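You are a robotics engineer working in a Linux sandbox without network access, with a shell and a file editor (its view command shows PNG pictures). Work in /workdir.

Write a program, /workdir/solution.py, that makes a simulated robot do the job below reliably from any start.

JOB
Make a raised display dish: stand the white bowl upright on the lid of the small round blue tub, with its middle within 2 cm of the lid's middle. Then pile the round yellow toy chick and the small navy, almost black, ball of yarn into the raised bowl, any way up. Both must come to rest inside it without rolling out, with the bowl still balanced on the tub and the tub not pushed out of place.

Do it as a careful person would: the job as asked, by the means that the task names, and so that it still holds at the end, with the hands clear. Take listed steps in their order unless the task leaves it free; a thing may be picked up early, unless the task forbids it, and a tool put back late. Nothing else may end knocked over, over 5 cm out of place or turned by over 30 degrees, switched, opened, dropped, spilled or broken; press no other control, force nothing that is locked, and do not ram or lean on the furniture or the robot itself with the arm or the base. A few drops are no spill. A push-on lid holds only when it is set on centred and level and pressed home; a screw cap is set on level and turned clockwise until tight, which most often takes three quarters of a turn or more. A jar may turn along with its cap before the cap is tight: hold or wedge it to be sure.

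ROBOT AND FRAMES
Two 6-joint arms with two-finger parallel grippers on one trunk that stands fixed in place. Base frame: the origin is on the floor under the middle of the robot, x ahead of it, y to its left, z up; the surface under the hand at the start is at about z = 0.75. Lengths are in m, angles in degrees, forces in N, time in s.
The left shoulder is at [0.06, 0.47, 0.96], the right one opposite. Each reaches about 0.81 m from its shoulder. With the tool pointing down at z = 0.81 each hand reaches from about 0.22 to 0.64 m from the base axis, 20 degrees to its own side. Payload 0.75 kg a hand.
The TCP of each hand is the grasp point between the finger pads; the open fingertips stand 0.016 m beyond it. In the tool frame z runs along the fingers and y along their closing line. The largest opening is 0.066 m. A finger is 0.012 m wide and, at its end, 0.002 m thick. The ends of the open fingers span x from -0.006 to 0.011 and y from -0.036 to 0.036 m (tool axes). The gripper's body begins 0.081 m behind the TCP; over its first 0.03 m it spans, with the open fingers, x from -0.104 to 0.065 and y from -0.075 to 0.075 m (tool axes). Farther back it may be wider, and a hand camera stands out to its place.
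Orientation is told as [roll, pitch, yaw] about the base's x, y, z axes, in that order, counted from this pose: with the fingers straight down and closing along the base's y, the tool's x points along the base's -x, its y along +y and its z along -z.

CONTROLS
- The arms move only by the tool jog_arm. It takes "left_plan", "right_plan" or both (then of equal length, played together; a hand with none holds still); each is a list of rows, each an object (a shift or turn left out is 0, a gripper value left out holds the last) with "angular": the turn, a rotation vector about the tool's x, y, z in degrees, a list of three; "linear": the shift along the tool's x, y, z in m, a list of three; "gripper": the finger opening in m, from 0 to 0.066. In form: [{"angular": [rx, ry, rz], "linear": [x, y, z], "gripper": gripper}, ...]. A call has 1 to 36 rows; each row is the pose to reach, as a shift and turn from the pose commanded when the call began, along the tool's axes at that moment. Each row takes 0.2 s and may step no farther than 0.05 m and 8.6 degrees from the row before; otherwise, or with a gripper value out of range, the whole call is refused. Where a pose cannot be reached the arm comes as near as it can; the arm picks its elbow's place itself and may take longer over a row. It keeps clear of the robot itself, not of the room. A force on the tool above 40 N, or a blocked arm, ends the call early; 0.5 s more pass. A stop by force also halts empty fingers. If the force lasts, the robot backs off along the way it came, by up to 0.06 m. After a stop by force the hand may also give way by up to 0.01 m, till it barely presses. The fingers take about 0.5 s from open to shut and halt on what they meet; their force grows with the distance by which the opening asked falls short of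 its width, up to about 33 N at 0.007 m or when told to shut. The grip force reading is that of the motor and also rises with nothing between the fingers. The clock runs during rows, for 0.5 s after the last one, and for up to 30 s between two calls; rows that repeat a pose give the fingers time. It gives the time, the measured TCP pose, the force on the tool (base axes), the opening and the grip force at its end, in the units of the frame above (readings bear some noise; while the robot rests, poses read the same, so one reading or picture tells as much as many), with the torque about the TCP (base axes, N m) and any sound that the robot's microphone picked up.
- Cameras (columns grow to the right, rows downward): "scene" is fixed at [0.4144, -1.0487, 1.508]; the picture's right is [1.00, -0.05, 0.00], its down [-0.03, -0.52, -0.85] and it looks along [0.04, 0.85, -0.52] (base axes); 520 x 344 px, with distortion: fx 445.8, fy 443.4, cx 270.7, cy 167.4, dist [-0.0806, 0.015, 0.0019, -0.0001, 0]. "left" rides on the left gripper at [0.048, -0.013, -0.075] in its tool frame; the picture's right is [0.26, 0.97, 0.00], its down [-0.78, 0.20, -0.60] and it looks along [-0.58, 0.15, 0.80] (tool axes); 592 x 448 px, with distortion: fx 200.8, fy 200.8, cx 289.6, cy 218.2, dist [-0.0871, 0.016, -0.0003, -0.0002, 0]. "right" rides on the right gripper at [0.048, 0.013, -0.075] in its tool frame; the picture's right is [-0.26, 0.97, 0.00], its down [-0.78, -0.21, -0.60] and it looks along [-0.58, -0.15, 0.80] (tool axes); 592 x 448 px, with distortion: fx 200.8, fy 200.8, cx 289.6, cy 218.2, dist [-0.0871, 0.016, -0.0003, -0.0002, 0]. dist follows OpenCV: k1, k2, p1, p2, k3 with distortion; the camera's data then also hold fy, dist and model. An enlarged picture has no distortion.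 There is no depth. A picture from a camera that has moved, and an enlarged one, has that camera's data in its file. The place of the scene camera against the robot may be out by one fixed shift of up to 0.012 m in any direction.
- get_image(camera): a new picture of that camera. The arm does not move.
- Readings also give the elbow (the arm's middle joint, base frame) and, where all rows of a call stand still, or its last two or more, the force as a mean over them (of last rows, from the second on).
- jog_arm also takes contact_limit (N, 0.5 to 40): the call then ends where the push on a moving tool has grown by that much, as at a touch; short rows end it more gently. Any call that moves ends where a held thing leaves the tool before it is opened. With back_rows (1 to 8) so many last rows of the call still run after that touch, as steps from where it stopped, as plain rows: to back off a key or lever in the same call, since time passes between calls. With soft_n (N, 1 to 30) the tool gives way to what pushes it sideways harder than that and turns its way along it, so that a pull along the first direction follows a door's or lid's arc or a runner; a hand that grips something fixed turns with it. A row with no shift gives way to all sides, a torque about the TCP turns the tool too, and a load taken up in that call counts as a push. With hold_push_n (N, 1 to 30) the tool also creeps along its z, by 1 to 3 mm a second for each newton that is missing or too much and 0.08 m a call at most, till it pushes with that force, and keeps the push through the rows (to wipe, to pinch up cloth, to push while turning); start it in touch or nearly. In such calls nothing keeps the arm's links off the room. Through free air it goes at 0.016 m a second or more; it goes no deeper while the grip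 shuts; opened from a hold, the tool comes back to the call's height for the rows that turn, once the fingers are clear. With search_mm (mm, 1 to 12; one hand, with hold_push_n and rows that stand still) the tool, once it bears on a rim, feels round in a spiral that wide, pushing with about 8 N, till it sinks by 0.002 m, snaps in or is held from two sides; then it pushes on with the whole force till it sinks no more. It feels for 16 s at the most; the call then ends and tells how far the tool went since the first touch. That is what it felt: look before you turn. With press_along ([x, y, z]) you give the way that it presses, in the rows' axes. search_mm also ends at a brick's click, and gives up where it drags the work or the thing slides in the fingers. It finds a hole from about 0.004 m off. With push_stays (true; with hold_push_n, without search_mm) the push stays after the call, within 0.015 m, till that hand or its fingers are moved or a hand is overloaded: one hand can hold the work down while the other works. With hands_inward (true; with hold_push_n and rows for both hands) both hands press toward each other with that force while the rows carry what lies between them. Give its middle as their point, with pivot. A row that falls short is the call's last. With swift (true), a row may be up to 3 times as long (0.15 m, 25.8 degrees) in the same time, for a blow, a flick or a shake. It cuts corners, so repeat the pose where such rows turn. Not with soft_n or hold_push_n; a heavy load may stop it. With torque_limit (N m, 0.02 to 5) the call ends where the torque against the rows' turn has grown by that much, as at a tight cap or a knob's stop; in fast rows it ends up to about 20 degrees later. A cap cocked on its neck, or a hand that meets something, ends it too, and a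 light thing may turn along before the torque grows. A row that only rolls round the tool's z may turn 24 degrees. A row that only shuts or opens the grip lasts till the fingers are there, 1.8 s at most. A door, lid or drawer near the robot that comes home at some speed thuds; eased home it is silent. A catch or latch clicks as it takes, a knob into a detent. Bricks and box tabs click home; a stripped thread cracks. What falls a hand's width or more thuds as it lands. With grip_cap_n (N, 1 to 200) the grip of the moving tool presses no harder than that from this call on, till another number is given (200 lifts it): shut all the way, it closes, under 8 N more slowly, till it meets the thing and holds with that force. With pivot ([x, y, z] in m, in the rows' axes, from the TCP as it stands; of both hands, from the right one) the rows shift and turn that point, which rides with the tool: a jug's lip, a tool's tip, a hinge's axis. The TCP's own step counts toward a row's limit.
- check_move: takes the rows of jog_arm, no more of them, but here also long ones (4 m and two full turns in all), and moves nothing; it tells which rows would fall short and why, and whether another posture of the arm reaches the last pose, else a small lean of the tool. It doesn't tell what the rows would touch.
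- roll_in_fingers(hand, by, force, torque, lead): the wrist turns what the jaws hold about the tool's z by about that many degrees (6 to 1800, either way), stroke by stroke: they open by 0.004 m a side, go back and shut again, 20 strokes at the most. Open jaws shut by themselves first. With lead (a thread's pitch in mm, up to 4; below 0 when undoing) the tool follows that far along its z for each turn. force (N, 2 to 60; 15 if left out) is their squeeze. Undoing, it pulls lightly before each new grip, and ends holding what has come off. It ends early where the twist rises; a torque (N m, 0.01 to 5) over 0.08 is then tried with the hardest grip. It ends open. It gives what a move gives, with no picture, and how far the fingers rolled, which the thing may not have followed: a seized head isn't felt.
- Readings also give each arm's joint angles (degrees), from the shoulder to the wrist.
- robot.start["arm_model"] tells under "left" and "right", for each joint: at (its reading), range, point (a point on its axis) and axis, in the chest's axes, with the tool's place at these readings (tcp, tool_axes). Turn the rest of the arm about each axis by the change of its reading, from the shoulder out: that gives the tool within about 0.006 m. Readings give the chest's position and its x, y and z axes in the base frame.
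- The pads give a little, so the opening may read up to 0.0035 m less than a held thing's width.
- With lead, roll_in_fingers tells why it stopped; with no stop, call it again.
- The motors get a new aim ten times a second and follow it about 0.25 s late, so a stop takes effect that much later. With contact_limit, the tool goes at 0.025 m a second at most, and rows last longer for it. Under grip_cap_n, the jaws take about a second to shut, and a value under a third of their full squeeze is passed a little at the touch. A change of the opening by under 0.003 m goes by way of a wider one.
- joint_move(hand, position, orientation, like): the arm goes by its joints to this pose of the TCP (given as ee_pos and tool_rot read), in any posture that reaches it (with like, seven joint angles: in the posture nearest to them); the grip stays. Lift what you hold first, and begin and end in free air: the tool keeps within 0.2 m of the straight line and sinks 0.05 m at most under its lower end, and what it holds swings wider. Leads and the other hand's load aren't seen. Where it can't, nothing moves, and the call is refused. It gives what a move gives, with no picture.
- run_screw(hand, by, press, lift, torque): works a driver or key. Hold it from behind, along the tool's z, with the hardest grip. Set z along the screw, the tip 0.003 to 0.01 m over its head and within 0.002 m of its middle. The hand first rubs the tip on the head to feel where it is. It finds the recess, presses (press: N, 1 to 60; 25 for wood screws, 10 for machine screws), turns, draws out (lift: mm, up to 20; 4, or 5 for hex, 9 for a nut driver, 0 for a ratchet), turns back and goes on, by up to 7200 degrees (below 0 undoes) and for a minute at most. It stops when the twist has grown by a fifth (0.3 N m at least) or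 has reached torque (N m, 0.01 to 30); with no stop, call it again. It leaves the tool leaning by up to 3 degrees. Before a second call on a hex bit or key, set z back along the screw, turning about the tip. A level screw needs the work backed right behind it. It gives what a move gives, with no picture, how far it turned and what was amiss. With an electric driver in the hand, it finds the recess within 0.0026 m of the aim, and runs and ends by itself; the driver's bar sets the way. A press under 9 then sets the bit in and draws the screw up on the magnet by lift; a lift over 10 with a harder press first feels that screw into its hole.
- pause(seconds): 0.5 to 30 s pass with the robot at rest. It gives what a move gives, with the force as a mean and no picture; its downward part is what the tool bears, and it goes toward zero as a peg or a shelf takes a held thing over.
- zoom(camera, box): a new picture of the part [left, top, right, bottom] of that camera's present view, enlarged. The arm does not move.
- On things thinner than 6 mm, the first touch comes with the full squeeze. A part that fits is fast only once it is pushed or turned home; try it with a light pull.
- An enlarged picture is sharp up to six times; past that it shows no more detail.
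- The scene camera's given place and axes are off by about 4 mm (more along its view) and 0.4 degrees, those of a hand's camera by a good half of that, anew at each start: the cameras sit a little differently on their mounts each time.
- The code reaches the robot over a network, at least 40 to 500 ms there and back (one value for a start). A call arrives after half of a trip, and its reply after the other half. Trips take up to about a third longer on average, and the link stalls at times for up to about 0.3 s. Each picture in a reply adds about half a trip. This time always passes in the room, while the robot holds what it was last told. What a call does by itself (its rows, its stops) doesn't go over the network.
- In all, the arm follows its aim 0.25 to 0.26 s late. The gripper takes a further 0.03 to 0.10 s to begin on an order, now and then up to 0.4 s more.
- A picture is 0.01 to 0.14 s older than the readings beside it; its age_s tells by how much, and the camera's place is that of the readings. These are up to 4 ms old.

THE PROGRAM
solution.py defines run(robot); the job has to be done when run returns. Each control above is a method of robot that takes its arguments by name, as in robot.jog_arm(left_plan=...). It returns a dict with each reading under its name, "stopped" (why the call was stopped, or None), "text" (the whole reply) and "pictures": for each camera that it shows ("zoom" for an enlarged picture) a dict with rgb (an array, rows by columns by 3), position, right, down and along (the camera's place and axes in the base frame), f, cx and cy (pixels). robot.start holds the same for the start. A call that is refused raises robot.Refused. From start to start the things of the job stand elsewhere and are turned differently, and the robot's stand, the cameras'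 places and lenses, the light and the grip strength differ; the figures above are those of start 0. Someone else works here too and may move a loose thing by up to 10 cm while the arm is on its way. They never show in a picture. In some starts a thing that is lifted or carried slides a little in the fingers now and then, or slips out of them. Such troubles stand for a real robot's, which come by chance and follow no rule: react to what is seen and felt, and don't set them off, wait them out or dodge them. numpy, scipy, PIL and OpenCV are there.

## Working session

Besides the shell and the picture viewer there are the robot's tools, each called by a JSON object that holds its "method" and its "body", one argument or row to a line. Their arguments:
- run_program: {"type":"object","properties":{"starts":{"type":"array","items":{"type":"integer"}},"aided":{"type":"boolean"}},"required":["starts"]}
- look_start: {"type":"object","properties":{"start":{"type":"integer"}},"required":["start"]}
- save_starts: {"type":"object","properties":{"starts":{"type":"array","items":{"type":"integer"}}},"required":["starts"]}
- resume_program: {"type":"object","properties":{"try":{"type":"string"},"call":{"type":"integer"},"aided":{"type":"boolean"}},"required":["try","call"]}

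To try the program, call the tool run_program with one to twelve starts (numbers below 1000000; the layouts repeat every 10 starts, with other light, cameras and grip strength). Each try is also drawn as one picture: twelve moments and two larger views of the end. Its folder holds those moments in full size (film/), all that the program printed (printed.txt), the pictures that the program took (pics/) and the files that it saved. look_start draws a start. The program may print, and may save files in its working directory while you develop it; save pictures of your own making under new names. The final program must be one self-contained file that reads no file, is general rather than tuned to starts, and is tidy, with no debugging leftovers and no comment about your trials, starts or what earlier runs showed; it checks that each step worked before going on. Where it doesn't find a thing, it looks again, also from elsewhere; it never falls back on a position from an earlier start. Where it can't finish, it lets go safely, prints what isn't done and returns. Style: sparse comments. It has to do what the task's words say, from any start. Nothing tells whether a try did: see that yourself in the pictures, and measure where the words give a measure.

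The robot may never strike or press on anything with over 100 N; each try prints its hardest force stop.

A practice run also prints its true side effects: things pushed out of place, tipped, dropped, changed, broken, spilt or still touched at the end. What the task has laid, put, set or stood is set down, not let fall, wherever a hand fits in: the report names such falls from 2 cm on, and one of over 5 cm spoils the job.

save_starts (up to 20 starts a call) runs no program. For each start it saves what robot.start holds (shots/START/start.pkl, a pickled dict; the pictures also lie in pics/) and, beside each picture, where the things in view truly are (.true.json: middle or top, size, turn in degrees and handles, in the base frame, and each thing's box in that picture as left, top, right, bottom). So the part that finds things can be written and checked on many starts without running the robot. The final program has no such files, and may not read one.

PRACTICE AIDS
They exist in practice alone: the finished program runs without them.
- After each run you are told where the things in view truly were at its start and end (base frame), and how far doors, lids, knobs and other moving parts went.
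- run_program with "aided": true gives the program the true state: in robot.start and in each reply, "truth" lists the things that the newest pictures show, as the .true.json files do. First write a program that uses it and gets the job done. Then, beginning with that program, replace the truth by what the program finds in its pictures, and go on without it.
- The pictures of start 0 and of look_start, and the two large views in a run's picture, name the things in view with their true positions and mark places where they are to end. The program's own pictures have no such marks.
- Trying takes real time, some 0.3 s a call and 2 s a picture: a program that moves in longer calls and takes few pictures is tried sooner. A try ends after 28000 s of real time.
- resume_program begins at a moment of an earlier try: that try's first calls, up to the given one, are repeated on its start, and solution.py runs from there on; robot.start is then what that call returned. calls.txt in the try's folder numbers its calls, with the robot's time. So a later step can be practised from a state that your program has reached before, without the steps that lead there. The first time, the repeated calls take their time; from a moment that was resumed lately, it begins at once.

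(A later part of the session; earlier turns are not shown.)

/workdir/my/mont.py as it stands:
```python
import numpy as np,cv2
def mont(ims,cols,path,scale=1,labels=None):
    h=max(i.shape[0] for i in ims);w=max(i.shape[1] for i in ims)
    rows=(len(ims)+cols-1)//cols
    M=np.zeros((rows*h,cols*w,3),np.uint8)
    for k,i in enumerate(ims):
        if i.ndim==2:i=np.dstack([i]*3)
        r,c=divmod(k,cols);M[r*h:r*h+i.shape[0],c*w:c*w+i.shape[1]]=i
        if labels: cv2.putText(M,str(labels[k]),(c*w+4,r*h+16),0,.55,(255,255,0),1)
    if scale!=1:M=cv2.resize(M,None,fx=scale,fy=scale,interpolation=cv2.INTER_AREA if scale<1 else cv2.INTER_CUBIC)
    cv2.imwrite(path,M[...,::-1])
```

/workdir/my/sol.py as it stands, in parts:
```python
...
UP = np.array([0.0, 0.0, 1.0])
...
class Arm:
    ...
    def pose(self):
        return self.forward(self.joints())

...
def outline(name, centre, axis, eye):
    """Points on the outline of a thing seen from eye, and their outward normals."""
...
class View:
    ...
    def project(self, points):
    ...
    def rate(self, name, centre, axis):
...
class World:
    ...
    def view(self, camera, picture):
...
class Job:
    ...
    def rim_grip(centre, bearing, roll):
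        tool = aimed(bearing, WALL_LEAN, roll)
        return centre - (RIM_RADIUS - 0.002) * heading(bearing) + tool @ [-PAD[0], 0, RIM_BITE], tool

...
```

```bash
cd /workdir && cat src/e_job.py my/hooks.py
```

```text
TOYS = ("chick", "ball")
MIDDLE = np.array([0.47, 0.0, TABLE])
PAD = np.array([0.002, 0.0, 0.001])
RIM_BITE = 0.014
TRAVEL_HEIGHT = 0.96
UNDONE = {"bowl": "the bowl is not centred on the tub's lid", "chick": "the chick is not in the raised bowl",
          "ball": "the ball of yarn is not in the raised bowl"}


class Job:
    def __init__(self, robot):
        self.link = Link(robot)
        self.arms = {side: Arm(self.link, side) for side in ("left", "right")}
        self.world = World(self.link, self.arms)
        self.handled = set()
        self.held = None

    # Finding out how things stand

    def spot(self, view, name):
        """Searches a whole view for a thing, on the table and where the job puts it."""
        world = self.world
        doubts = (0.0002, 0.05) if view.camera == "scene" else (0.012, 2.0 if name == "bowl" else 0.05)
        options = [(view.find(name, MIDDLE + HEIGHT[name] * UP, 0.6, *doubts), TABLE)]
        if name == "bowl" and "tub" in world.known:
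            options = [option for option in options if option[0] and apart(option[0].centre, world["tub"]) > 0.11]
            options.append((view.find(name, world["tub"] + HEIGHT[name] * UP, 0.045, *doubts), LID))
        elif name in TOYS and self.raised("bowl"):
            inside = view.find(name, at_height(world["bowl"], LID + BOWL_FLOOR + HEIGHT[name]), 0.055, *doubts)
            options = [(inside, LID + BOWL_FLOOR)] if inside else options
        options = [option for option in options if option[0] and option[0].centre[0] > 0.2]
        if not options:
            return False
        sighting, foot = max(options, key=lambda option: option[0].score)
        same_level = name in world.known and abs(world[name][2] - HEIGHT[name] - foot) < 0.02
        if same_level and world.absorb(view, name, sighting):
            return True
        may_lie_over = name in TOYS and name in self.handled
        world.assume(name, at_height(sighting.centre, foot + HEIGHT[name]), 0.2, 0.007 if may_lie_over else 0.001)
        return world.absorb(view, name, sighting)

    def search(self, name):
        """Looks from the scene camera with the arms out of the way, then from the hands."""
        for arm in self.arms.values():
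            self.park(arm)
        if self.spot(self.world.look("scene"), name):
            return True
        places = [self.world[name]] if name in self.world.known else []
        for place in places + [np.array([x, y, TABLE]) for y in (0.22, 0.01, -0.25) for x in (0.36, 0.56)]:
            arm = self.arms["left" if place[1] > -0.03 else "right"]
            if self.spot(self.peer(arm, place), name):
                return True
        self.world.known.discard(name)
        return False

    def peer(self, arm, place):
        """A view of a place from an empty hand, from as steeply above as it can get."""
        bearing = azimuth(place - arm.shoulder)
        for lean, back in ((0, 0.0), (15, 0.05), (25, 0.1), (35, 0.15), (45, 0.22), (50, 0.32)):
            p, tool = at_height(place, 1.0) - back * heading(bearing), aimed(bearing, lean, 0)
            if arm.stretch(p, tool) < arm.REACH and arm.posture(p, tool) is not None and norm(p[:2]) < 0.54:
                self.travel(arm, p, tool)
                break
        return self.world.look(arm.side)

    def raised(self, name):
        return name in self.world.known and self.world[name][2] - HEIGHT[name] > LID - 0.02

    def done(self, name):
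        if name == "bowl":
            return self.raised(name) and apart(self.world[name], self.world["tub"]) < 0.014
        return self.raised("bowl") and self.raised(name) and apart(self.world[name], self.world["bowl"]) < 0.065

    # Getting about

    def rise(self, arm, height=TRAVEL_HEIGHT):
        p, tool = arm.pose()
        if p[2] < height - 0.015:
            arm.move(*self.overhead(arm, at_height(p, height), tool))

    @staticmethod
    def overhead(arm, p, tool):
        """The pose, leaning farther out if that is needed to reach it."""
        outward = np.cross(unit(at_height(p - arm.shoulder, 0)), UP)
        for lean in range(0, 50, 3):
            if arm.stretch(p, turn(lean * outward) @ tool) < arm.REACH:
                return p, turn(lean * outward) @ tool
        return p, tool

    def park(self, arm):
        p = np.array([0.15, 0.2 * arm.sign, 1.0])
        if norm(arm.pose()[0] - p) > 0.03:
            self.rise(arm)
            arm.move(p, aimed(azimuth(p - arm.shoulder), 0, 0), 0.2)

    def travel(self, arm, p, tool, height=TRAVEL_HEIGHT):
        self.park(self.arms["right" if arm.side == "left" else "left"])
        if apart(arm.pose()[0], p) > 0.03 or norm(rotvec(tool @ arm.pose()[1].T)) > 15:
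            self.rise(arm, height)
            if p[2] < height:
                arm.move(*self.overhead(arm, at_height(p, height), tool))
        arm.move(p, tool)

    # Choosing poses

    def cheapest(self, arm, options, width, without):
        """The best of (cost, position, axes) that the hand can enter and leave along its fingers."""
        hand, rated = np.vstack(arm.hand_parts(width)), []
        for cost, p, tool in options:
            stretch = max(arm.stretch(p, tool), arm.stretch(p - 0.07 * tool[:, 2], tool), arm.stretch(p + 0.025 * UP, tool))
            if stretch < arm.REACH:
                rated.append((cost + 30 * max(0, stretch - 0.57), p, tool))
        best = None
        for cost, p, tool in sorted(rated, key=lambda option: option[0]):
            if best and cost >= best[0]:
                break
            points = p + hand @ tool.T
            # Beyond the working range there may be furniture.
            cost += 15 * max(0, norm(points[:, :2], axis=1).max() - 0.64)
            gap = np.inf
            for back, up in ((0, 0), (0.025, 0), (0.05, 0), (0.075, 0), (0.1, 0), (0.1, 0.04), (0.1, 0.08)):
                if gap > 0.004:
                    gap = min(gap, self.world.clearance(points - back * tool[:, 2] + up * UP, without) - 0.1 * back)
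            cost += 200 * max(0, 0.014 - gap)
            q = arm.posture(p, tool) if gap > 0.004 and (best is None or cost < best[0]) else None
            if q is not None:
                # A nearly straight wrist makes small corrections badly.
                cost += max(0, 30 - q[4]) / 8
                best = (cost, p, tool) if best is None or cost < best[0] else best
        return best

    @staticmethod
    def rim_grip(centre, bearing, roll):
        tool = aimed(bearing, WALL_LEAN, roll)
        return centre - (RIM_RADIUS - 0.002) * heading(bearing) + tool @ [-PAD[0], 0, RIM_BITE], tool

    def plan_grip(self, arm, name, centre):
        outward = azimuth(centre - arm.shoulder)
        if name == "bowl":
            options = [(abs(swing) / 60, *self.rim_grip(centre, outward + swing, -90 * arm.sign)) for swing in range(-180, 180, 15)]
        else:
            tools = [(lean / 30 + abs(roll + swing) / 90 + abs(swing) / 200, aimed(outward + swing, lean, roll))
                     for lean in range(0, 61, 10) for swing in (range(-150, 181, 30) if lean else [0]) for roll in range(-90, 91, 15)]
            centre = at_height(centre, max(centre[2], TABLE + 0.021))
            options = [(cost, centre - tool @ PAD, tool) for cost, tool in tools]
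        return self.cheapest(arm, options, OPEN, [name])

    def plan_lay(self, arm, name, hold=PAD):
        """Where in the bowl to let go of a toy that sits at hold in the hand."""
        bowl = self.world["bowl"]
        outward = azimuth(bowl - arm.shoulder)
        others = [other for other in TOYS if other != name and self.done(other)]
        wish = bowl if others else bowl + 0.014 * heading(outward)
        tools = [(lean / 40 + abs(roll) / 120, aimed(outward, lean, roll)) for lean in range(0, 56, 5) for roll in range(-90, 91, 15)]
        options = []
        for out, bearing in [(0, 0), *itertools.product((0.014, 0.026, 0.033, 0.04), range(0, 360, 30))]:
            floor = LID + BOWL_FLOOR + 0.4 * max(0, out - 0.018)
            spot = at_height(bowl, floor + HEIGHT[name] + 0.005) + out * heading(outward + bearing)
            for other in others:
                room = (RADIUS[name] + RADIUS[other] + 0.005) ** 2 - apart(spot, self.world[other]) ** 2
                if room > 0:
                    spot[2] = max(spot[2], self.world[other][2] + np.sqrt(room))
            for extra in (0, 0.006):
                fall = spot[2] + extra - floor - HEIGHT[name]
                options += [(cost + 40 * apart(spot, wish) + 150 * fall, spot + extra * UP - tool @ hold, tool) for cost, tool in tools]
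        return self.cheapest(arm, options, self.release_width(name), [name])

    @staticmethod
    def release_width(name):
        return min(OPEN, 2 * RADIUS[name] + 0.018) if name in TOYS else 0.036

    # Handling

    def watch(self, arm, name):
        """Checks from the hand that the thing is still where the hand is heading."""
        view = self.world.look(arm.side)
        self.world.confirm(view, self.world.known - {name})
        moved = self.world.follow(view, name)
        if moved is None:
            raise Setback(f"the {name} is not where it was")
        return moved < 0.012

    def pick(self, arm, name):
        world = self.world
        if arm.width() < OPEN - 0.003:
            arm.fingers(OPEN)
        for _ in range(5):
            plan = self.plan_grip(arm, name, world[name])
            if plan is None:
                raise Setback(f"the {arm.side} hand cannot get at the {name}")
            grip, tool = plan[1] - world[name], plan[2]
            self.travel(arm, world[name] + grip - 0.1 * tool[:, 2], tool)
            if self.close_in(arm, name, grip, tool):
                break
            self.withdraw(arm, world[name][2] + 0.07)
        else:
            raise Setback(f"the {name} does not stay in place")
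        self.handled.add(name)
        arm.fingers(0.0, rows=4)
        p, tool = arm.pose()
        self.held = Hold(arm, name, world[name], tool.T @ (world[name] - p), tool.T @ UP)
        self.check_grip()

    def close_in(self, arm, name, grip, tool):
        for back in (0.055, 0.0):
            if not self.watch(arm, name):
                return False
            arm.settle(self.off_table(self.world[name] + grip) - back * tool[:, 2], tool, within=0.004 if back else 0.002)
        if not self.watch(arm, name):
            return False
        goal = self.off_table(self.world[name] + grip)
        if norm(arm.pose()[0] - goal) > 0.003:
            arm.settle(goal, tool)
        return True

    @staticmethod
    def off_table(p):
        return at_height(p, max(p[2], TABLE + 0.021))

    def withdraw(self, arm, height):
        p, tool = arm.pose()
        if p[2] < height:
            arm.move(p + (height - p[2]) * tool[:, 2] / tool[2, 2], tool, 0.08)

    def check_grip(self):
        name = self.held.name
        if self.held.arm.width() < (0.02 if name in TOYS else 0.0006):
            self.held = None
            raise Setback(f"the {name} is not in the hand")

    def measure_hold(self, with_scene=False):
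        """Finds out how the thing sits in the fingers now, and where that is."""
        self.check_grip()
        world, hold = self.world, self.held
        p, tool = hold.arm.pose()
        world.assume(hold.name, p + tool @ hold.centre, 0.015, 0.01)
        if hold.name == "bowl":
            world.bowl_axis = tool @ hold.axis
        view = world.look(hold.arm.side)
        sighting = world.sight(view, hold.name, 0.01, tilt_doubt=8.0)
        if sighting and world.absorb(view, hold.name, sighting, level=False) and hold.name == "bowl":
            hold.axis, world.bowl_axis = tool.T @ sighting.axis, sighting.axis
        world.confirm(view, world.known - {hold.name})
        if with_scene:
            view = world.close_up(world[hold.name] - 0.03 * UP)
            sighting = world.sight(view, hold.name, 0.02)
            if sighting:
                world.absorb(view, hold.name, sighting)
        p, tool = hold.arm.pose()
        hold.centre = tool.T @ (world[hold.name] - p)

    def level_pose(self, centre, bearing=None):
        """The hand's pose that has the held bowl upright with its rim's middle at centre."""
        hold = self.held
        tool = hold.arm.pose()[1]
        tool = turn(np.degrees(np.cross(tool @ hold.axis, UP))) @ tool
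        if bearing is not None:
            tool = turn((bearing - azimuth(tool @ hold.centre)) * UP) @ tool
        return centre - tool @ hold.centre, tool

    def let_go(self):
        hold, self.held = self.held, None
        p, tool = hold.arm.pose()
        centre = p + tool @ hold.centre
        hold.arm.fingers(self.release_width(hold.name), rows=3)
        self.withdraw(hold.arm, p[2] + 0.07)
        return centre

    def raise_bowl(self):
        world = self.world
        plans = [(self.plan_grip(arm, "bowl", world["bowl"]), self.plan_grip(arm, "bowl", self.seat()), arm) for arm in self.arms.values()]
        plans = [(grip[0] + seat[0], arm) for grip, seat, arm in plans if grip and seat]
        if not plans:
            raise Setback("no arm reaches both the bowl and the tub")
        arm = min(plans, key=lambda plan: plan[0])[1]
        self.pick(arm, "bowl")
        arm.move(arm.pose()[0] + 0.02 * UP, speed=0.05)
        world.drift(arm.side, 2)
        self.measure_hold()
        arm.move(*self.level_pose(at_height(world["bowl"], self.seat()[2] + 0.022)), speed=0.08)
        self.measure_hold(with_scene=True)
        world.follow(world.look("scene"), "tub")
        bearing = azimuth(self.plan_grip(arm, "bowl", self.seat())[2][:, 2])
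        arm.move(*self.level_pose(self.seat() + 0.02 * UP, bearing), speed=0.1)
        for gap in (0.012, 0.008, 0.008, 0.008):
            self.measure_hold(with_scene=True)
            if gap < 0.01 and apart(world["bowl"], world["tub"]) < 0.004:
                break
            arm.settle(*self.level_pose(self.seat() + gap * UP), speed=0.05)
        arm.move(*self.level_pose(self.seat() - 0.004 * UP), speed=0.02, touching=True)
        self.measure_hold(with_scene=True)
        world.assume("bowl", at_height(self.let_go(), self.seat()[2]), 0.01, 0.001)
        world.bowl_axis = UP
        world.drift(arm.side, 2)
        seen = world.confirm(world.look(arm.side), ["bowl"])
        self.park(arm)
        if not seen | world.confirm(world.close_up(world["bowl"] - 0.03 * UP), ["bowl"]):
            raise Setback("the bowl did not stay on the lid")

    def seat(self):
        return at_height(self.world["tub"], LID + HEIGHT["bowl"])

    def fetch(self, name):
        world = self.world
        plans = [(self.plan_grip(arm, name, world[name]), self.plan_lay(arm, name), arm) for arm in self.arms.values()]
        plans = [(grip[0] + lay[0], arm) for grip, lay, arm in plans if grip and lay]
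        if not plans:
            raise Setback(f"no arm reaches both the {name} and the bowl")
        arm = min(plans, key=lambda plan: plan[0])[1]
        self.pick(arm, name)
        self.withdraw(arm, arm.pose()[0][2] + 0.03)
        self.measure_hold()
        _, p, tool = self.plan_lay(arm, name, self.held.centre)
        spot = p + tool @ self.held.centre - world["bowl"]
        above = world["bowl"][2] + 0.05
        self.travel(arm, p + (above - p[2]) * tool[:, 2] / tool[2, 2], tool, above)
        self.measure_hold()
        goal = world["bowl"] + spot - tool @ self.held.centre
        arm.settle(goal - 0.02 * tool[:, 2], tool, within=0.003)
        arm.move(goal, tool, 0.03, touching=True)
        world.assume(name, self.let_go() - 0.006 * UP, 0.03, 0.007)
        if name not in world.confirm(world.look(arm.side), world.known):
            raise Setback(f"the {name} is not seen in the bowl")

    def work(self):
        world = self.world
        pictures = self.link.state["pictures"]
        view = world.view("scene", pictures["scene"])
        for name in HEIGHT:
            self.spot(view, name)
        for side in self.arms:
            world.confirm(world.view(side, pictures[side]), world.known)
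        world.confirm(world.close_up(world["tub"], 0.08), ["tub"])
        self.raise_bowl()
        for name in TOYS:
            self.spot(world.look("scene"), name)
            self.fetch(name)
        for arm in self.arms.values():
            self.park(arm)


class Hold:
    """A thing in a hand: where it was taken from, and its middle and axis in the tool's frame."""

    def __init__(self, arm, name, origin, centre, axis):
        self.arm, self.name, self.origin, self.centre, self.axis = arm, name, origin, centre, axis


def run(robot):
    Job(robot).work()


import pickle,sys,time,traceback
np.set_printoptions(precision=4,suppress=True,linewidth=200)
class D:
    log=[];truth={};out=None;job=None;views=[]
def say(*a): print(*a,file=D.out,flush=True)
def mm(v): return '['+' '.join('%.0f'%x for x in np.array(v)*1000)+']'
def dg(v): return '['+' '.join('%.1f'%x for x in v)+']'
def tp(n):
    t=[v for k,v in D.truth.items() if k.endswith(n)]
    if not t:return None
    return np.array(t[0]['centre'])+UP*{'bowl':.0293,'tub':.038,'chick':.006,'ball':0.0005}[n],t[0].get('tilt')
def where():
    f=sys._getframe(2);o=[]
    while f:
        if isinstance(f.f_locals.get('self'),Job) and f.f_code.co_name not in('work','<listcomp>'):o.append(f.f_code.co_name)
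        f=f.f_back
    return '/'.join(o[:2][::-1])
_call=Link.call
def call(self,control,**kw):
    r=_call(self,control,**kw)
    for x in r.get('truth') or []:D.truth[x['name']]=x
    D.log.append(dict(name=control,kw=kw,res=r,truth=dict(D.truth),state={k:v for k,v in self.state.items() if k!='pictures'}))
    extra=[l for l in r['text'].split('\n') if not l.startswith(('left','right','chest','clock'))]
    if control=='jog_arm' and (extra or r['stopped']):say('  !!',len(D.log)-1,r['stopped'],extra)
    return r
Link.call=call
_move=Arm.move
def move(self,p,tool=None,*a,**k):
    w=where()
    try:_move(self,p,tool,*a,**k)
    finally:
        q,Q=self.pose();s=self.link.state;h=self.side
        say(len(D.log)-1,'MOVE',w,h[0],s['clock'],mm(q),'err',mm(q-p),'lean %.0f'%np.degrees(np.arccos(-Q[2,2])),'F',dg(s[h+'_ft_force']),'w',s[h+'_width'])
Arm.move=move
_fing=Arm.fingers
def fing(self,*a,**k):
    _fing(self,*a,**k);s=self.link.state;h=self.side
    say(len(D.log)-1,'GRIP',h[0],s['clock'],mm(self.pose()[0]),a,'w',s[h+'_width'],s[h+'_grasp_force'],'F',dg(s[h+'_ft_force']))
Arm.fingers=fing
_view=World.view
def view(self,camera,picture):
    v=_view(self,camera,picture);v.n=len(D.log)-1;v.dbg=picture['rgb'].copy()
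    v.dbg[...,2]=np.where(v.clear<.5,np.minimum(v.dbg[...,2].astype(int)+40,255),v.dbg[...,2])
    D.views.append((v.n,camera,v.dbg));say(v.n,'LOOK',where(),camera)
    D.log[-1].setdefault('world',dict(mean=self.mean.copy(),cov=self.cov.copy(),known=set(self.known),axis=self.bowl_axis))
    return v
World.view=view
_abs=World.absorb
def absorb(self,view,name,s,*a,**k):
    b=self[name];ok=_abs(self,view,name,s,*a,**k);t=tp(name)
    for q in view.project(outline(name,s.centre,s.axis,view.eye)[0])[::3]:cv2.circle(view.dbg,q.round().astype(int).tolist(),1,(0,255,0) if ok else (255,0,0),-1)
    say('     ',name,'ok' if ok else 'REJ','%.2f %.2f'%(s.score,s.seen),'inn',mm(s.centre-b),'->',mm(self[name]),dg(np.degrees(s.axis[:2])) if name=='bowl' else '',*(('TRUE err',mm(self[name]-t[0]),'tilt',t[1]) if t else ()))
    return ok
World.absorb=absorb
_si=Setback.__init__
def si(self,*a):
    _si(self,*a);say('  SETBACK',*a)
Setback.__init__=si
_ji=Job.__init__
def ji(self,robot):
    _ji(self,robot);D.job=self
Job.__init__=ji
_run=run
def run(robot):
    D.out=open('trace.txt','w')
    for x in robot.start.get('truth') or []:D.truth[x['name']]=x
    D.log.append(dict(name='start',res=robot.start,truth=dict(D.truth),state={k:v for k,v in robot.start.items() if k!='pictures'}))
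    try:_run(robot)
    finally:
        w=D.job.world
        say('END',{n:mm(w[n]) for n in w.known},dg(w['left'][:6]),dg(w['right'][:6]),mm(w['scene'][:3]),'cpu %.0f'%time.process_time())
        import os;os.makedirs('dbg',exist_ok=True)
        for n,c,im in D.views:cv2.imwrite(f'dbg_{n:03d}_{c}.jpg',im[...,::-1])
        pickle.dump(D.log,open('log.pkl','wb'))
```

```bash
cd /workdir && ls runs runs/007_start6 runs/007_start6/film && cat runs/007_start6/trace.txt
```

```text
runs:
002_start3
003_start0
003_start4
003_start9
004_start12
007_start6

runs/007_start6:
calls.txt
dbg
dbg_000_left.jpg
dbg_000_right.jpg
dbg_000_scene.jpg
dbg_001_scene.jpg
dbg_005_right.jpg
dbg_007_right.jpg
dbg_012_right.jpg
dbg_014_right.jpg
dbg_016_right.jpg
dbg_019_right.jpg
dbg_021_right.jpg
dbg_022_scene.jpg
dbg_023_scene.jpg
dbg_025_right.jpg
dbg_026_scene.jpg
dbg_030_right.jpg
dbg_031_scene.jpg
dbg_033_right.jpg
dbg_034_scene.jpg
dbg_037_right.jpg
dbg_038_scene.jpg
dbg_040_right.jpg
dbg_041_scene.jpg
dbg_044_right.jpg
dbg_046_scene.jpg
film
film.png
log.pkl
pics
printed.txt
solution.py
trace.txt

runs/007_start6/film:
00_0s.png
01_6s.png
02_11s.png
03_25s.png
04_32s.png
05_37s.png
06_42s.png
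07_48s.png
08_54s.png
09_67s.png
10_73s.png
11_74s.png
0 LOOK  scene
      tub ok 1.00 1.00 inn [0 0 0] -> [456 8 818]  TRUE err [-7 -1 0] tilt 0
      bowl ok 0.78 1.00 inn [0 0 0] -> [492 -200 810] [-0.0 -0.0] TRUE err [-6 -3 -0] tilt 0
      chick ok 1.00 1.00 inn [0 0 0] -> [452 308 780]  TRUE err [-8 2 0] tilt 0
      ball ok 1.00 1.00 inn [0 0 -0] -> [313 54 772]  TRUE err [-7 -3 -0] tilt 45
0 LOOK  left
      ball ok 1.00 1.00 inn [4 -9 -4] -> [314 50 773]  TRUE err [-6 -7 0] tilt 45
0 LOOK  right
      bowl ok 0.86 1.00 inn [12 4 -11] -> [494 -202 810] [-3.1 -1.1] TRUE err [-4 -5 -0] tilt 0
      ball ok 1.00 1.00 inn [9 3 -2] -> [318 49 773]  TRUE err [-2 -8 0] tilt 45
1 LOOK  scene
      tub ok 0.98 1.00 inn [2 -1 0] -> [460 4 818]  TRUE err [-3 -5 0] tilt 0
2 MOVE travel/park l 5.7 [150 201 1003] err [-0 1 3] lean 1 F [3.8 -10.5 2.7] w 0.066
3 MOVE pick/travel r 11.3 [387 -207 959] err [1 -0 -1] lean 18 F [1.3 1.7 6.3] w 0.0663
4 MOVE pick/travel r 13.2 [385 -205 892] err [-1 1 1] lean 18 F [0.3 1.4 5.7] w 0.0663
5 LOOK close_in/watch right
      bowl ok 0.77 0.65 inn [5 -4 -3] -> [497 -202 810] [-0.8 1.0] TRUE err [-1 -5 -1] tilt 0
6 MOVE pick/close_in r 15.8 [402 -206 850] err [0 1 1] lean 18 F [-10.0 -7.4 3.4] w 0.0663
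7 LOOK close_in/watch right
      bowl REJ 0.59 0.49 inn [-64 32 -1] -> [497 -202 810] [0.1 0.4] TRUE err [66 -36 -1] tilt 0
      bowl ok 0.59 0.49 inn [-64 32 -1] -> [433 -170 810] [0.1 0.4] TRUE err [2 -4 -1] tilt 0
8 MOVE pick/withdraw r 18.2 [392 -205 882] err [0 1 2] lean 19 F [5.3 4.0 -7.0] w 0.0663
9 MOVE travel/rise r 20.3 [392 -205 959] err [-1 -0 -1] lean 18 F [0.7 -0.5 -8.9] w 0.0663
10 MOVE pick/travel r 24.7 [395 -272 959] err [-1 1 -1] lean 18 F [-12.0 -3.3 -2.4] w 0.0663
11 MOVE pick/travel r 26.5 [394 -272 890] err [-1 1 -1] lean 18 F [1.4 0.1 6.4] w 0.0663
12 LOOK close_in/watch right
      bowl ok 0.75 0.57 inn [-3 6 -0] -> [433 -168 810] [0.4 -0.1] TRUE err [2 -2 -1] tilt 0
13 MOVE pick/close_in r 29.1 [401 -258 848] err [1 -1 -0] lean 18 F [-7.9 -4.0 2.7] w 0.0663
14 LOOK close_in/watch right
      bowl ok 0.66 0.49 inn [0 3 -3] -> [433 -167 810] [0.2 -1.2] TRUE err [2 -1 -1] tilt 0
15 MOVE pick/close_in r 31.9 [406 -240 798] err [-1 1 1] lean 18 F [-9.3 -6.2 4.8] w 0.0663
16 LOOK close_in/watch right
      bowl ok 0.51 0.34 inn [0 4 -1] -> [433 -166 810] [-0.8 0.7] TRUE err [2 -0 -1] tilt 0
17 GRIP r 35.3 [407 -238 799] (0.0,) w 0.0036 33.1 F [-10.0 -4.7 5.8]
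18 MOVE raise_bowl r 37.1 [405 -238 815] err [-2 -0 -4] lean 18 F [-1.8 1.5 -12.6] w 0.0032
19 LOOK raise_bowl/measure_hold right
      bowl ok 0.51 0.30 inn [13 -4 -7] -> [441 -171 821] [2.0 -3.0] TRUE err [6 -1 -2] tilt 3
20 MOVE raise_bowl r 40.2 [406 -239 895] err [1 -2 -1] lean 16 F [0.7 -0.2 -12.3] w 0.0032
21 LOOK raise_bowl/measure_hold right
22 LOOK raise_bowl/measure_hold scene
      bowl ok 0.55 0.35 inn [-4 -10 0] -> [439 -180 897] [-0.4 -0.0] TRUE err [-0 -13 11] tilt 4
23 LOOK raise_bowl scene
24 MOVE raise_bowl r 45.6 [419 -46 892] err [-1 -2 -5] lean 16 F [-12.4 -15.6 -1.6] w 0.0032
25 LOOK raise_bowl/measure_hold right
      bowl ok 0.60 0.35 inn [9 13 -13] -> [467 16 885] [3.6 3.2] TRUE err [3 -3 7] tilt 5
26 LOOK raise_bowl/measure_hold scene
27 MOVE raise_bowl r 48.5 [414 -57 886] err [-1 -1 -5] lean 20 F [14.0 17.0 -5.3] w 0.0032
28 MOVE raise_bowl r 49.9 [413 -58 888] err [-1 -2 -3] lean 20 F [7.1 8.0 -9.8] w 0.0032
29 MOVE raise_bowl r 51.4 [416 -55 892] err [1 1 1] lean 20 F [4.1 5.9 -8.4] w 0.0032
30 LOOK raise_bowl/measure_hold right
      bowl ok 0.59 0.34 inn [4 1 -2] -> [467 8 890] [0.5 0.8] TRUE err [4 -4 6] tilt 1
31 LOOK raise_bowl/measure_hold scene
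      bowl ok 0.65 0.60 inn [-5 -16 4] -> [463 4 887] [-1.9 -4.1] TRUE err [-0 -8 1] tilt 1
32 MOVE raise_bowl r 53.9 [414 -51 886] err [-1 1 -2] lean 21 F [2.5 1.2 3.0] w 0.0032
33 LOOK raise_bowl/measure_hold right
      bowl ok 0.59 0.35 inn [3 3 -0] -> [465 12 885] [0.6 0.2] TRUE err [1 -6 2] tilt 1
34 LOOK raise_bowl/measure_hold scene
      bowl ok 0.69 0.48 inn [-1 9 -0] -> [465 14 887] [0.4 0.2] TRUE err [1 -4 6] tilt 1
35 MOVE raise_bowl r 56.4 [414 -56 888] err [1 0 3] lean 22 F [13.1 17.3 -5.5] w 0.0032
36 MOVE raise_bowl r 57.8 [413 -58 885] err [0 -1 0] lean 22 F [1.0 1.7 3.9] w 0.0032
37 LOOK raise_bowl/measure_hold right
      bowl ok 0.59 0.34 inn [1 -2 -2] -> [465 5 885] [0.2 0.2] TRUE err [1 -6 5] tilt 2
38 LOOK raise_bowl/measure_hold scene
      bowl ok 0.71 0.49 inn [-1 6 -0] -> [464 6 887] [0.4 0.6] TRUE err [1 -5 6] tilt 2
39 MOVE raise_bowl r 61.1 [413 -55 872] err [0 0 -0] lean 22 F [-2.9 -4.8 2.7] w 0.0032
40 LOOK raise_bowl/measure_hold right
      bowl ok 0.59 0.34 inn [1 6 -4] -> [464 13 871] [-2.0 0.3] TRUE err [1 0 2] tilt 2
41 LOOK raise_bowl/measure_hold scene
      bowl ok 0.71 0.49 inn [-1 -1 -0] -> [464 13 871] [-1.0 0.1] TRUE err [1 -0 2] tilt 2
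42 GRIP r 64.7 [413 -56 872] (0.036,) w 0.0365 0.0 F [-3.7 -4.0 -1.0]
43 MOVE let_go/withdraw r 67.3 [395 -74 951] err [1 2 9] lean 23 F [11.4 13.5 -2.2] w 0.0365
44 LOOK raise_bowl right
45 MOVE raise_bowl/park r 73.5 [151 -200 1005] err [1 -0 5] lean 1 F [4.2 11.7 0.9] w 0.0365
46 LOOK raise_bowl scene
  SETBACK the bowl did not stay on the lid
END {'ball': '[321 53 773]', 'tub': '[464 8 818]', 'bowl': '[464 13 878]', 'chick': '[460 308 780]'} [0.1 0.0 -0.0 -1.1 0.3 0.3] [0.4 -0.6 0.0 -0.1 0.8 -0.0] [4 2 -1] cpu 4
```

```bash
cd /workdir && python3 - <<'E'
import pickle,numpy as np
L=pickle.load(open('runs/007_start6/log.pkl','rb'))
for i,e in enumerate(L):
    t={x['name']:x for x in e['res'].get('truth') or []}
    print(i,e['name'],e['state'].get('clock'),{k:(np.round(v['centre'],3).tolist(),v.get('tilt')) for k,v in t.items() if 'tub' in k or 'bowl' in k})
E
cat my/m.py
```

```text
0 start 0.0 {'white bowl': ([0.498, -0.197, 0.781], 0), 'blue tub lid': ([0.463, 0.009, 0.814], 0), 'blue tub': ([0.463, 0.009, 0.78], 0)}
1 zoom 0.0 {'white bowl': ([0.498, -0.197, 0.781], 0), 'blue tub lid': ([0.463, 0.009, 0.814], 0), 'blue tub': ([0.463, 0.009, 0.78], 0)}
2 jog_arm 5.7 {'white bowl': ([0.498, -0.197, 0.781], 0), 'blue tub lid': ([0.463, 0.009, 0.814], 0), 'blue tub': ([0.463, 0.009, 0.78], 0)}
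3 jog_arm 11.3 {'white bowl': ([0.498, -0.197, 0.781], 0), 'blue tub lid': ([0.463, 0.009, 0.814], 0), 'blue tub': ([0.463, 0.009, 0.78], 0)}
4 jog_arm 13.2 {'white bowl': ([0.498, -0.197, 0.781], 0), 'blue tub lid': ([0.463, 0.009, 0.814], 0), 'blue tub': ([0.463, 0.009, 0.78], 0)}
5 get_image 13.2 {'white bowl': ([0.498, -0.197, 0.781], 0), 'blue tub lid': ([0.463, 0.009, 0.814], 0), 'blue tub': ([0.463, 0.009, 0.78], 0)}
6 jog_arm 15.8 {'white bowl': ([0.431, -0.166, 0.781], 0), 'blue tub lid': ([0.463, 0.009, 0.814], 0), 'blue tub': ([0.463, 0.009, 0.78], 0)}
7 get_image 15.8 {'white bowl': ([0.431, -0.166, 0.781], 0), 'blue tub lid': ([0.463, 0.009, 0.814], 0), 'blue tub': ([0.463, 0.009, 0.78], 0)}
8 jog_arm 18.2 {'white bowl': ([0.431, -0.166, 0.781], 0), 'blue tub lid': ([0.463, 0.009, 0.814], 0), 'blue tub': ([0.463, 0.009, 0.78], 0)}
9 jog_arm 20.3 {'white bowl': ([0.431, -0.166, 0.781], 0), 'blue tub lid': ([0.463, 0.009, 0.814], 0), 'blue tub': ([0.463, 0.009, 0.78], 0)}
10 jog_arm 24.7 {'white bowl': ([0.431, -0.166, 0.781], 0), 'blue tub lid': ([0.463, 0.009, 0.814], 0), 'blue tub': ([0.463, 0.009, 0.78], 0)}
11 jog_arm 26.5 {'white bowl': ([0.431, -0.166, 0.781], 0), 'blue tub lid': ([0.463, 0.009, 0.814], 0), 'blue tub': ([0.463, 0.009, 0.78], 0)}
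12 get_image 26.5 {'white bowl': ([0.431, -0.166, 0.781], 0), 'blue tub lid': ([0.463, 0.009, 0.814], 0), 'blue tub': ([0.463, 0.009, 0.78], 0)}
13 jog_arm 29.1 {'white bowl': ([0.431, -0.166, 0.781], 0), 'blue tub lid': ([0.463, 0.009, 0.814], 0), 'blue tub': ([0.463, 0.009, 0.78], 0)}
14 get_image 29.1 {'white bowl': ([0.431, -0.166, 0.781], 0), 'blue tub lid': ([0.463, 0.009, 0.814], 0), 'blue tub': ([0.463, 0.009, 0.78], 0)}
15 jog_arm 31.9 {'white bowl': ([0.431, -0.166, 0.781], 0), 'blue tub lid': ([0.463, 0.009, 0.814], 0), 'blue tub': ([0.463, 0.009, 0.78], 0)}
16 get_image 31.9 {'white bowl': ([0.431, -0.166, 0.781], 0), 'blue tub lid': ([0.463, 0.009, 0.814], 0), 'blue tub': ([0.463, 0.009, 0.78], 0)}
17 jog_arm 35.3 {'white bowl': ([0.436, -0.169, 0.782], 2), 'blue tub lid': ([0.463, 0.009, 0.814], 0), 'blue tub': ([0.463, 0.009, 0.78], 0)}
18 jog_arm 37.1 {'white bowl': ([0.435, -0.17, 0.794], 3), 'blue tub lid': ([0.463, 0.009, 0.814], 0), 'blue tub': ([0.463, 0.009, 0.78], 0)}
19 get_image 37.1 {'white bowl': ([0.435, -0.17, 0.794], 3), 'blue tub lid': ([0.463, 0.009, 0.814], 0), 'blue tub': ([0.463, 0.009, 0.78], 0)}
20 jog_arm 40.2 {'white bowl': ([0.438, -0.167, 0.855], 4), 'blue tub lid': ([0.463, 0.009, 0.814], 0), 'blue tub': ([0.463, 0.009, 0.78], 0)}
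21 get_image 40.2 {'white bowl': ([0.438, -0.167, 0.855], 4), 'blue tub lid': ([0.463, 0.009, 0.814], 0), 'blue tub': ([0.463, 0.009, 0.78], 0)}
22 zoom 40.2 {'white bowl': ([0.439, -0.167, 0.856], 4), 'blue tub lid': ([0.463, 0.009, 0.814], 0), 'blue tub': ([0.463, 0.009, 0.78], 0)}
23 get_image 40.2 {'white bowl': ([0.439, -0.167, 0.856], 4), 'blue tub lid': ([0.463, 0.009, 0.814], 0), 'blue tub': ([0.463, 0.009, 0.78], 0)}
24 jog_arm 45.6 {'white bowl': ([0.464, 0.018, 0.849], 5), 'blue tub lid': ([0.482, 0.095, 0.814], 0), 'blue tub': ([0.482, 0.095, 0.78], 0)}
25 get_image 45.6 {'white bowl': ([0.464, 0.019, 0.849], 5), 'blue tub lid': ([0.482, 0.095, 0.814], 0), 'blue tub': ([0.482, 0.095, 0.78], 0)}
26 zoom 45.6 {'white bowl': ([0.464, 0.019, 0.849], 5), 'blue tub lid': ([0.482, 0.095, 0.814], 0), 'blue tub': ([0.482, 0.095, 0.78], 0)}
27 jog_arm 48.5 {'white bowl': ([0.461, 0.009, 0.848], 1), 'blue tub lid': ([0.483, 0.098, 0.814], 0), 'blue tub': ([0.483, 0.098, 0.78], 0)}
28 jog_arm 49.9 {'white bowl': ([0.461, 0.009, 0.85], 1), 'blue tub lid': ([0.483, 0.098, 0.814], 0), 'blue tub': ([0.483, 0.098, 0.78], 0)}
29 jog_arm 51.4 {'white bowl': ([0.463, 0.012, 0.855], 1), 'blue tub lid': ([0.483, 0.098, 0.814], 0), 'blue tub': ([0.483, 0.098, 0.78], 0)}
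30 get_image 51.4 {'white bowl': ([0.463, 0.012, 0.855], 1), 'blue tub lid': ([0.483, 0.098, 0.814], 0), 'blue tub': ([0.483, 0.098, 0.78], 0)}
31 zoom 51.4 {'white bowl': ([0.463, 0.012, 0.856], 1), 'blue tub lid': ([0.483, 0.098, 0.814], 0), 'blue tub': ([0.483, 0.098, 0.78], 0)}
32 jog_arm 53.9 {'white bowl': ([0.464, 0.018, 0.853], 1), 'blue tub lid': ([0.483, 0.098, 0.814], 0), 'blue tub': ([0.483, 0.098, 0.78], 0)}
33 get_image 53.9 {'white bowl': ([0.464, 0.018, 0.853], 1), 'blue tub lid': ([0.483, 0.098, 0.814], 0), 'blue tub': ([0.483, 0.098, 0.78], 0)}
34 zoom 53.9 {'white bowl': ([0.464, 0.018, 0.852], 1), 'blue tub lid': ([0.483, 0.098, 0.814], 0), 'blue tub': ([0.483, 0.098, 0.78], 0)}
35 jog_arm 56.4 {'white bowl': ([0.465, 0.013, 0.855], 2), 'blue tub lid': ([0.483, 0.098, 0.814], 0), 'blue tub': ([0.483, 0.098, 0.78], 0)}
36 jog_arm 57.8 {'white bowl': ([0.464, 0.011, 0.852], 2), 'blue tub lid': ([0.483, 0.098, 0.814], 0), 'blue tub': ([0.483, 0.098, 0.78], 0)}
37 get_image 57.8 {'white bowl': ([0.464, 0.011, 0.851], 2), 'blue tub lid': ([0.483, 0.098, 0.814], 0), 'blue tub': ([0.483, 0.098, 0.78], 0)}
38 zoom 57.8 {'white bowl': ([0.463, 0.011, 0.851], 2), 'blue tub lid': ([0.483, 0.098, 0.814], 0), 'blue tub': ([0.483, 0.098, 0.78], 0)}
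39 jog_arm 61.1 {'white bowl': ([0.463, 0.012, 0.839], 2), 'blue tub lid': ([0.483, 0.099, 0.814], 0), 'blue tub': ([0.483, 0.099, 0.78], 0)}
40 get_image 61.1 {'white bowl': ([0.463, 0.013, 0.839], 2), 'blue tub lid': ([0.483, 0.099, 0.814], 0), 'blue tub': ([0.483, 0.099, 0.78], 0)}
41 zoom 61.1 {'white bowl': ([0.463, 0.013, 0.839], 2), 'blue tub lid': ([0.483, 0.099, 0.814], 0), 'blue tub': ([0.483, 0.099, 0.78], 0)}
42 jog_arm 64.7 {'white bowl': ([0.459, 0.03, 0.781], 0), 'blue tub lid': ([0.487, 0.205, 0.814], 0), 'blue tub': ([0.487, 0.205, 0.78], 0)}
43 jog_arm 67.3 {'white bowl': ([0.459, 0.03, 0.781], 0), 'blue tub lid': ([0.487, 0.205, 0.814], 0), 'blue tub': ([0.487, 0.205, 0.78], 0)}
44 get_image 67.3 {'white bowl': ([0.459, 0.03, 0.781], 0), 'blue tub lid': ([0.487, 0.205, 0.814], 0), 'blue tub': ([0.487, 0.205, 0.78], 0)}
45 jog_arm 73.5 {'white bowl': ([0.459, 0.03, 0.781], 0), 'blue tub lid': ([0.487, 0.205, 0.814], 0), 'blue tub': ([0.487, 0.205, 0.78], 0)}
46 zoom 73.5 {'white bowl': ([0.459, 0.03, 0.781], 0), 'blue tub lid': ([0.487, 0.205, 0.814], 0), 'blue tub': ([0.487, 0.205, 0.78], 0)}
import sys,glob
sys.path.insert(0,'/workdir/my')
from mont import *
out,cols,scale=sys.argv[1],int(sys.argv[2]),float(sys.argv[3])
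fs=sys.argv[4:]
mont([cv2.imread(f)[...,::-1] for f in fs],cols,out,scale,[f.split('/')[-1][:-4] for f in fs])
```

```bash
cd /workdir && R=runs/007_start6; python3 my/m.py my/v1.png 3 1.0 $R/dbg_016_right.jpg $R/dbg_021_right.jpg $R/dbg_022_scene.jpg $R/dbg_023_scene.jpg $R/dbg_025_right.jpg $R/dbg_026_scene.jpg $R/dbg_031_scene.jpg $R/dbg_034_scene.jpg $R/dbg_040_right.jpg
```

```text
(no output)
```

View /workdir/my/v1.png

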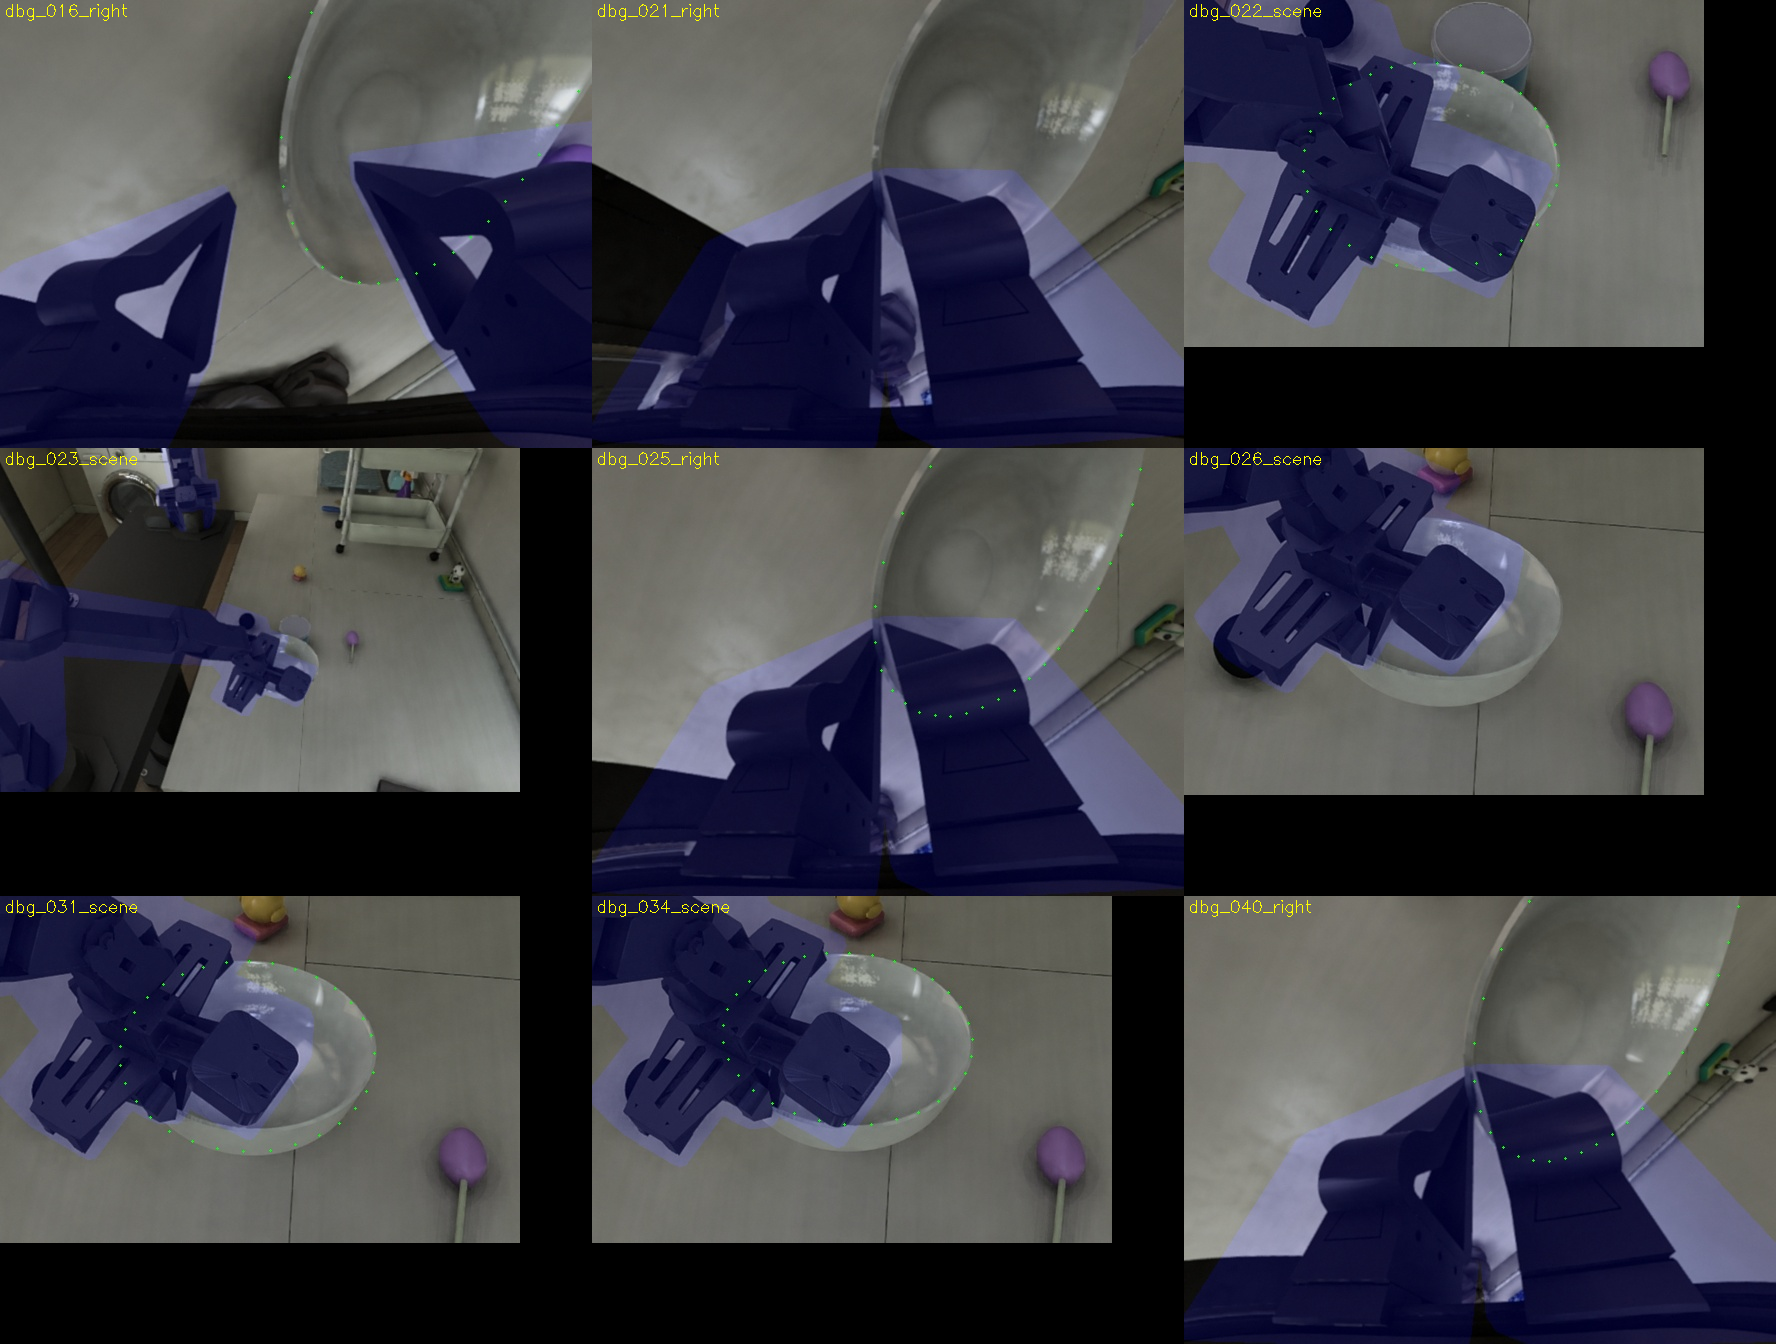

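```bash
cd /workdir && cat my/p1.py && python3 - <<'E'
import pickle,json,sys
sys.path.insert(0,'my')
from sol import *
L=pickle.load(open('runs/007_start6/log.pkl','rb'))
print(json.dumps(L[25]['res']['truth'],indent=0)[:1500].replace('\n',' '))
class R:
    start=L[0]['res']
    class Refused(Exception):pass
j=Job(R)
pic=L[25]['res']['pictures']['right']
j.link.state=L[25]['state']
arm=j.arms['right']
p,tool=arm.pose()
v=j.world.view('right',pic)
for roll in (90,-90):
    g,T=j.rim_grip(np.zeros(3),0,roll)
    c=p+tool@T.T@(-g);ax=tool@T.T@UP
    s=v.rate('bowl',c,ax);print(roll,s.seen, tool.T@(c-p))
    im=pic['rgb'].copy() if roll==90 else im
    for q in v.project(outline('bowl',c,ax,v.eye)[0]):cv2.circle(im,q.round().astype(int).tolist(),1,(0,255,0) if roll>0 else (255,0,0),-1)
cv2.imwrite('my/v1.png',cv2.resize(np.clip(im[...,::-1]*1.6,0,255).astype(np.uint8),None,fx=1.6,fy=1.6))
E
```

```text
import sys,pickle,json,time;sys.path.insert(0,'my')
from sol import *
np.set_printoptions(precision=3,suppress=True,linewidth=200)
def desc(arm,pl,c):
    if pl is None:return 'None'
    q=arm.posture(*pl[1:]);return 'c%.1f lean%.0f j4=%.0f j5=%.0f d%s'%(pl[0],np.degrees(np.arccos(-pl[2][2,2])),q[4],q[5],((pl[1]-c)*1000).round())
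for i in range(10):
    S=pickle.load(open(f'shots/{i}/start.pkl','rb'))
    T={t['name'].split()[-1]:np.array(t['centre']) for c in('scene','left','right') for t in json.load(open(f'shots/{i}/pics/000_{c}.true.json'))['things']}
    class R:start=S
    j=Job(R);w=j.world;t=time.time()
    for n in HEIGHT:w.assume(n,at_height(T[n],TABLE+HEIGHT[n]),.01,.01)
    L,Rr=j.arms.values()
    print(i,'bowl',desc(Rr,j.plan_grip(Rr,'bowl',w['bowl']),w['bowl']),'|',desc(Rr,j.plan_grip(Rr,'bowl',j.seat()),j.seat()))
    w.assume('bowl',j.seat(),.01,.01)
    for n in TOYS:
        a,b=j.plan_lay(L,n),j.plan_lay(Rr,n)
        print('  ',n,desc(L,j.plan_grip(L,n,w[n]),w[n]),'| L',desc(L,a,w['bowl']),'| R',desc(Rr,b,w['bowl'])[:12],'%.1fs'%(time.time()-t))
        w.assume(n,at_height((a or b)[1],LID+BOWL_FLOOR+HEIGHT[n]),.01,.01)
[ { "name": "white bowl", "centre": [ 0.464, 0.019, 0.849 ], "size": [ 0.17, 0.166, 0.061 ], "yaw": -160.0, "tilt": 5, "foot_top_z": [ 0.808, 0.889 ] }, { "name": "blue tub lid", "centre": [ 0.482, 0.095, 0.814 ], "size": [ 0.086, 0.086, 0.008 ], "yaw": -129.0, "tilt": 0, "foot_top_z": [ 0.81, 0.818 ] }, { "name": "yellow toy chick", "centre": [ 0.46, 0.306, 0.774 ], "size": [ 0.04, 0.042, 0.049 ], "yaw": 140.0, "tilt": 0, "foot_top_z": [ 0.75, 0.799 ] }, { "name": "navy yarn ball", "centre": [ 0.32, 0.057, 0.772 ], "size": [ 0.05, 0.05, 0.046 ], "yaw": 42.0, "tilt": 45, "foot_top_z": [ 0.732, 0.811 ] }, { "name": "blue tub", "centre": [ 0.482, 0.095, 0.78 ], "size": [ 0.082, 0.08, 0.06 ], "yaw": -129.0, "tilt": 0, "foot_top_z": [ 0.75, 0.81 ] }, { "name": "purple toy tulip", "centre": [ 0.629, 0.001, 0.767 ], "size": [ 0.11, 0.034, 0.034 ], "yaw": -86.0, "tilt": 65, "foot_top_z": [ 0.742, 0.792 ] } ]
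90 0.25 [0.002      0.07893769 0.01164841]
-90 0.3333333333333333 [ 0.002      -0.07893769  0.01164841]
```

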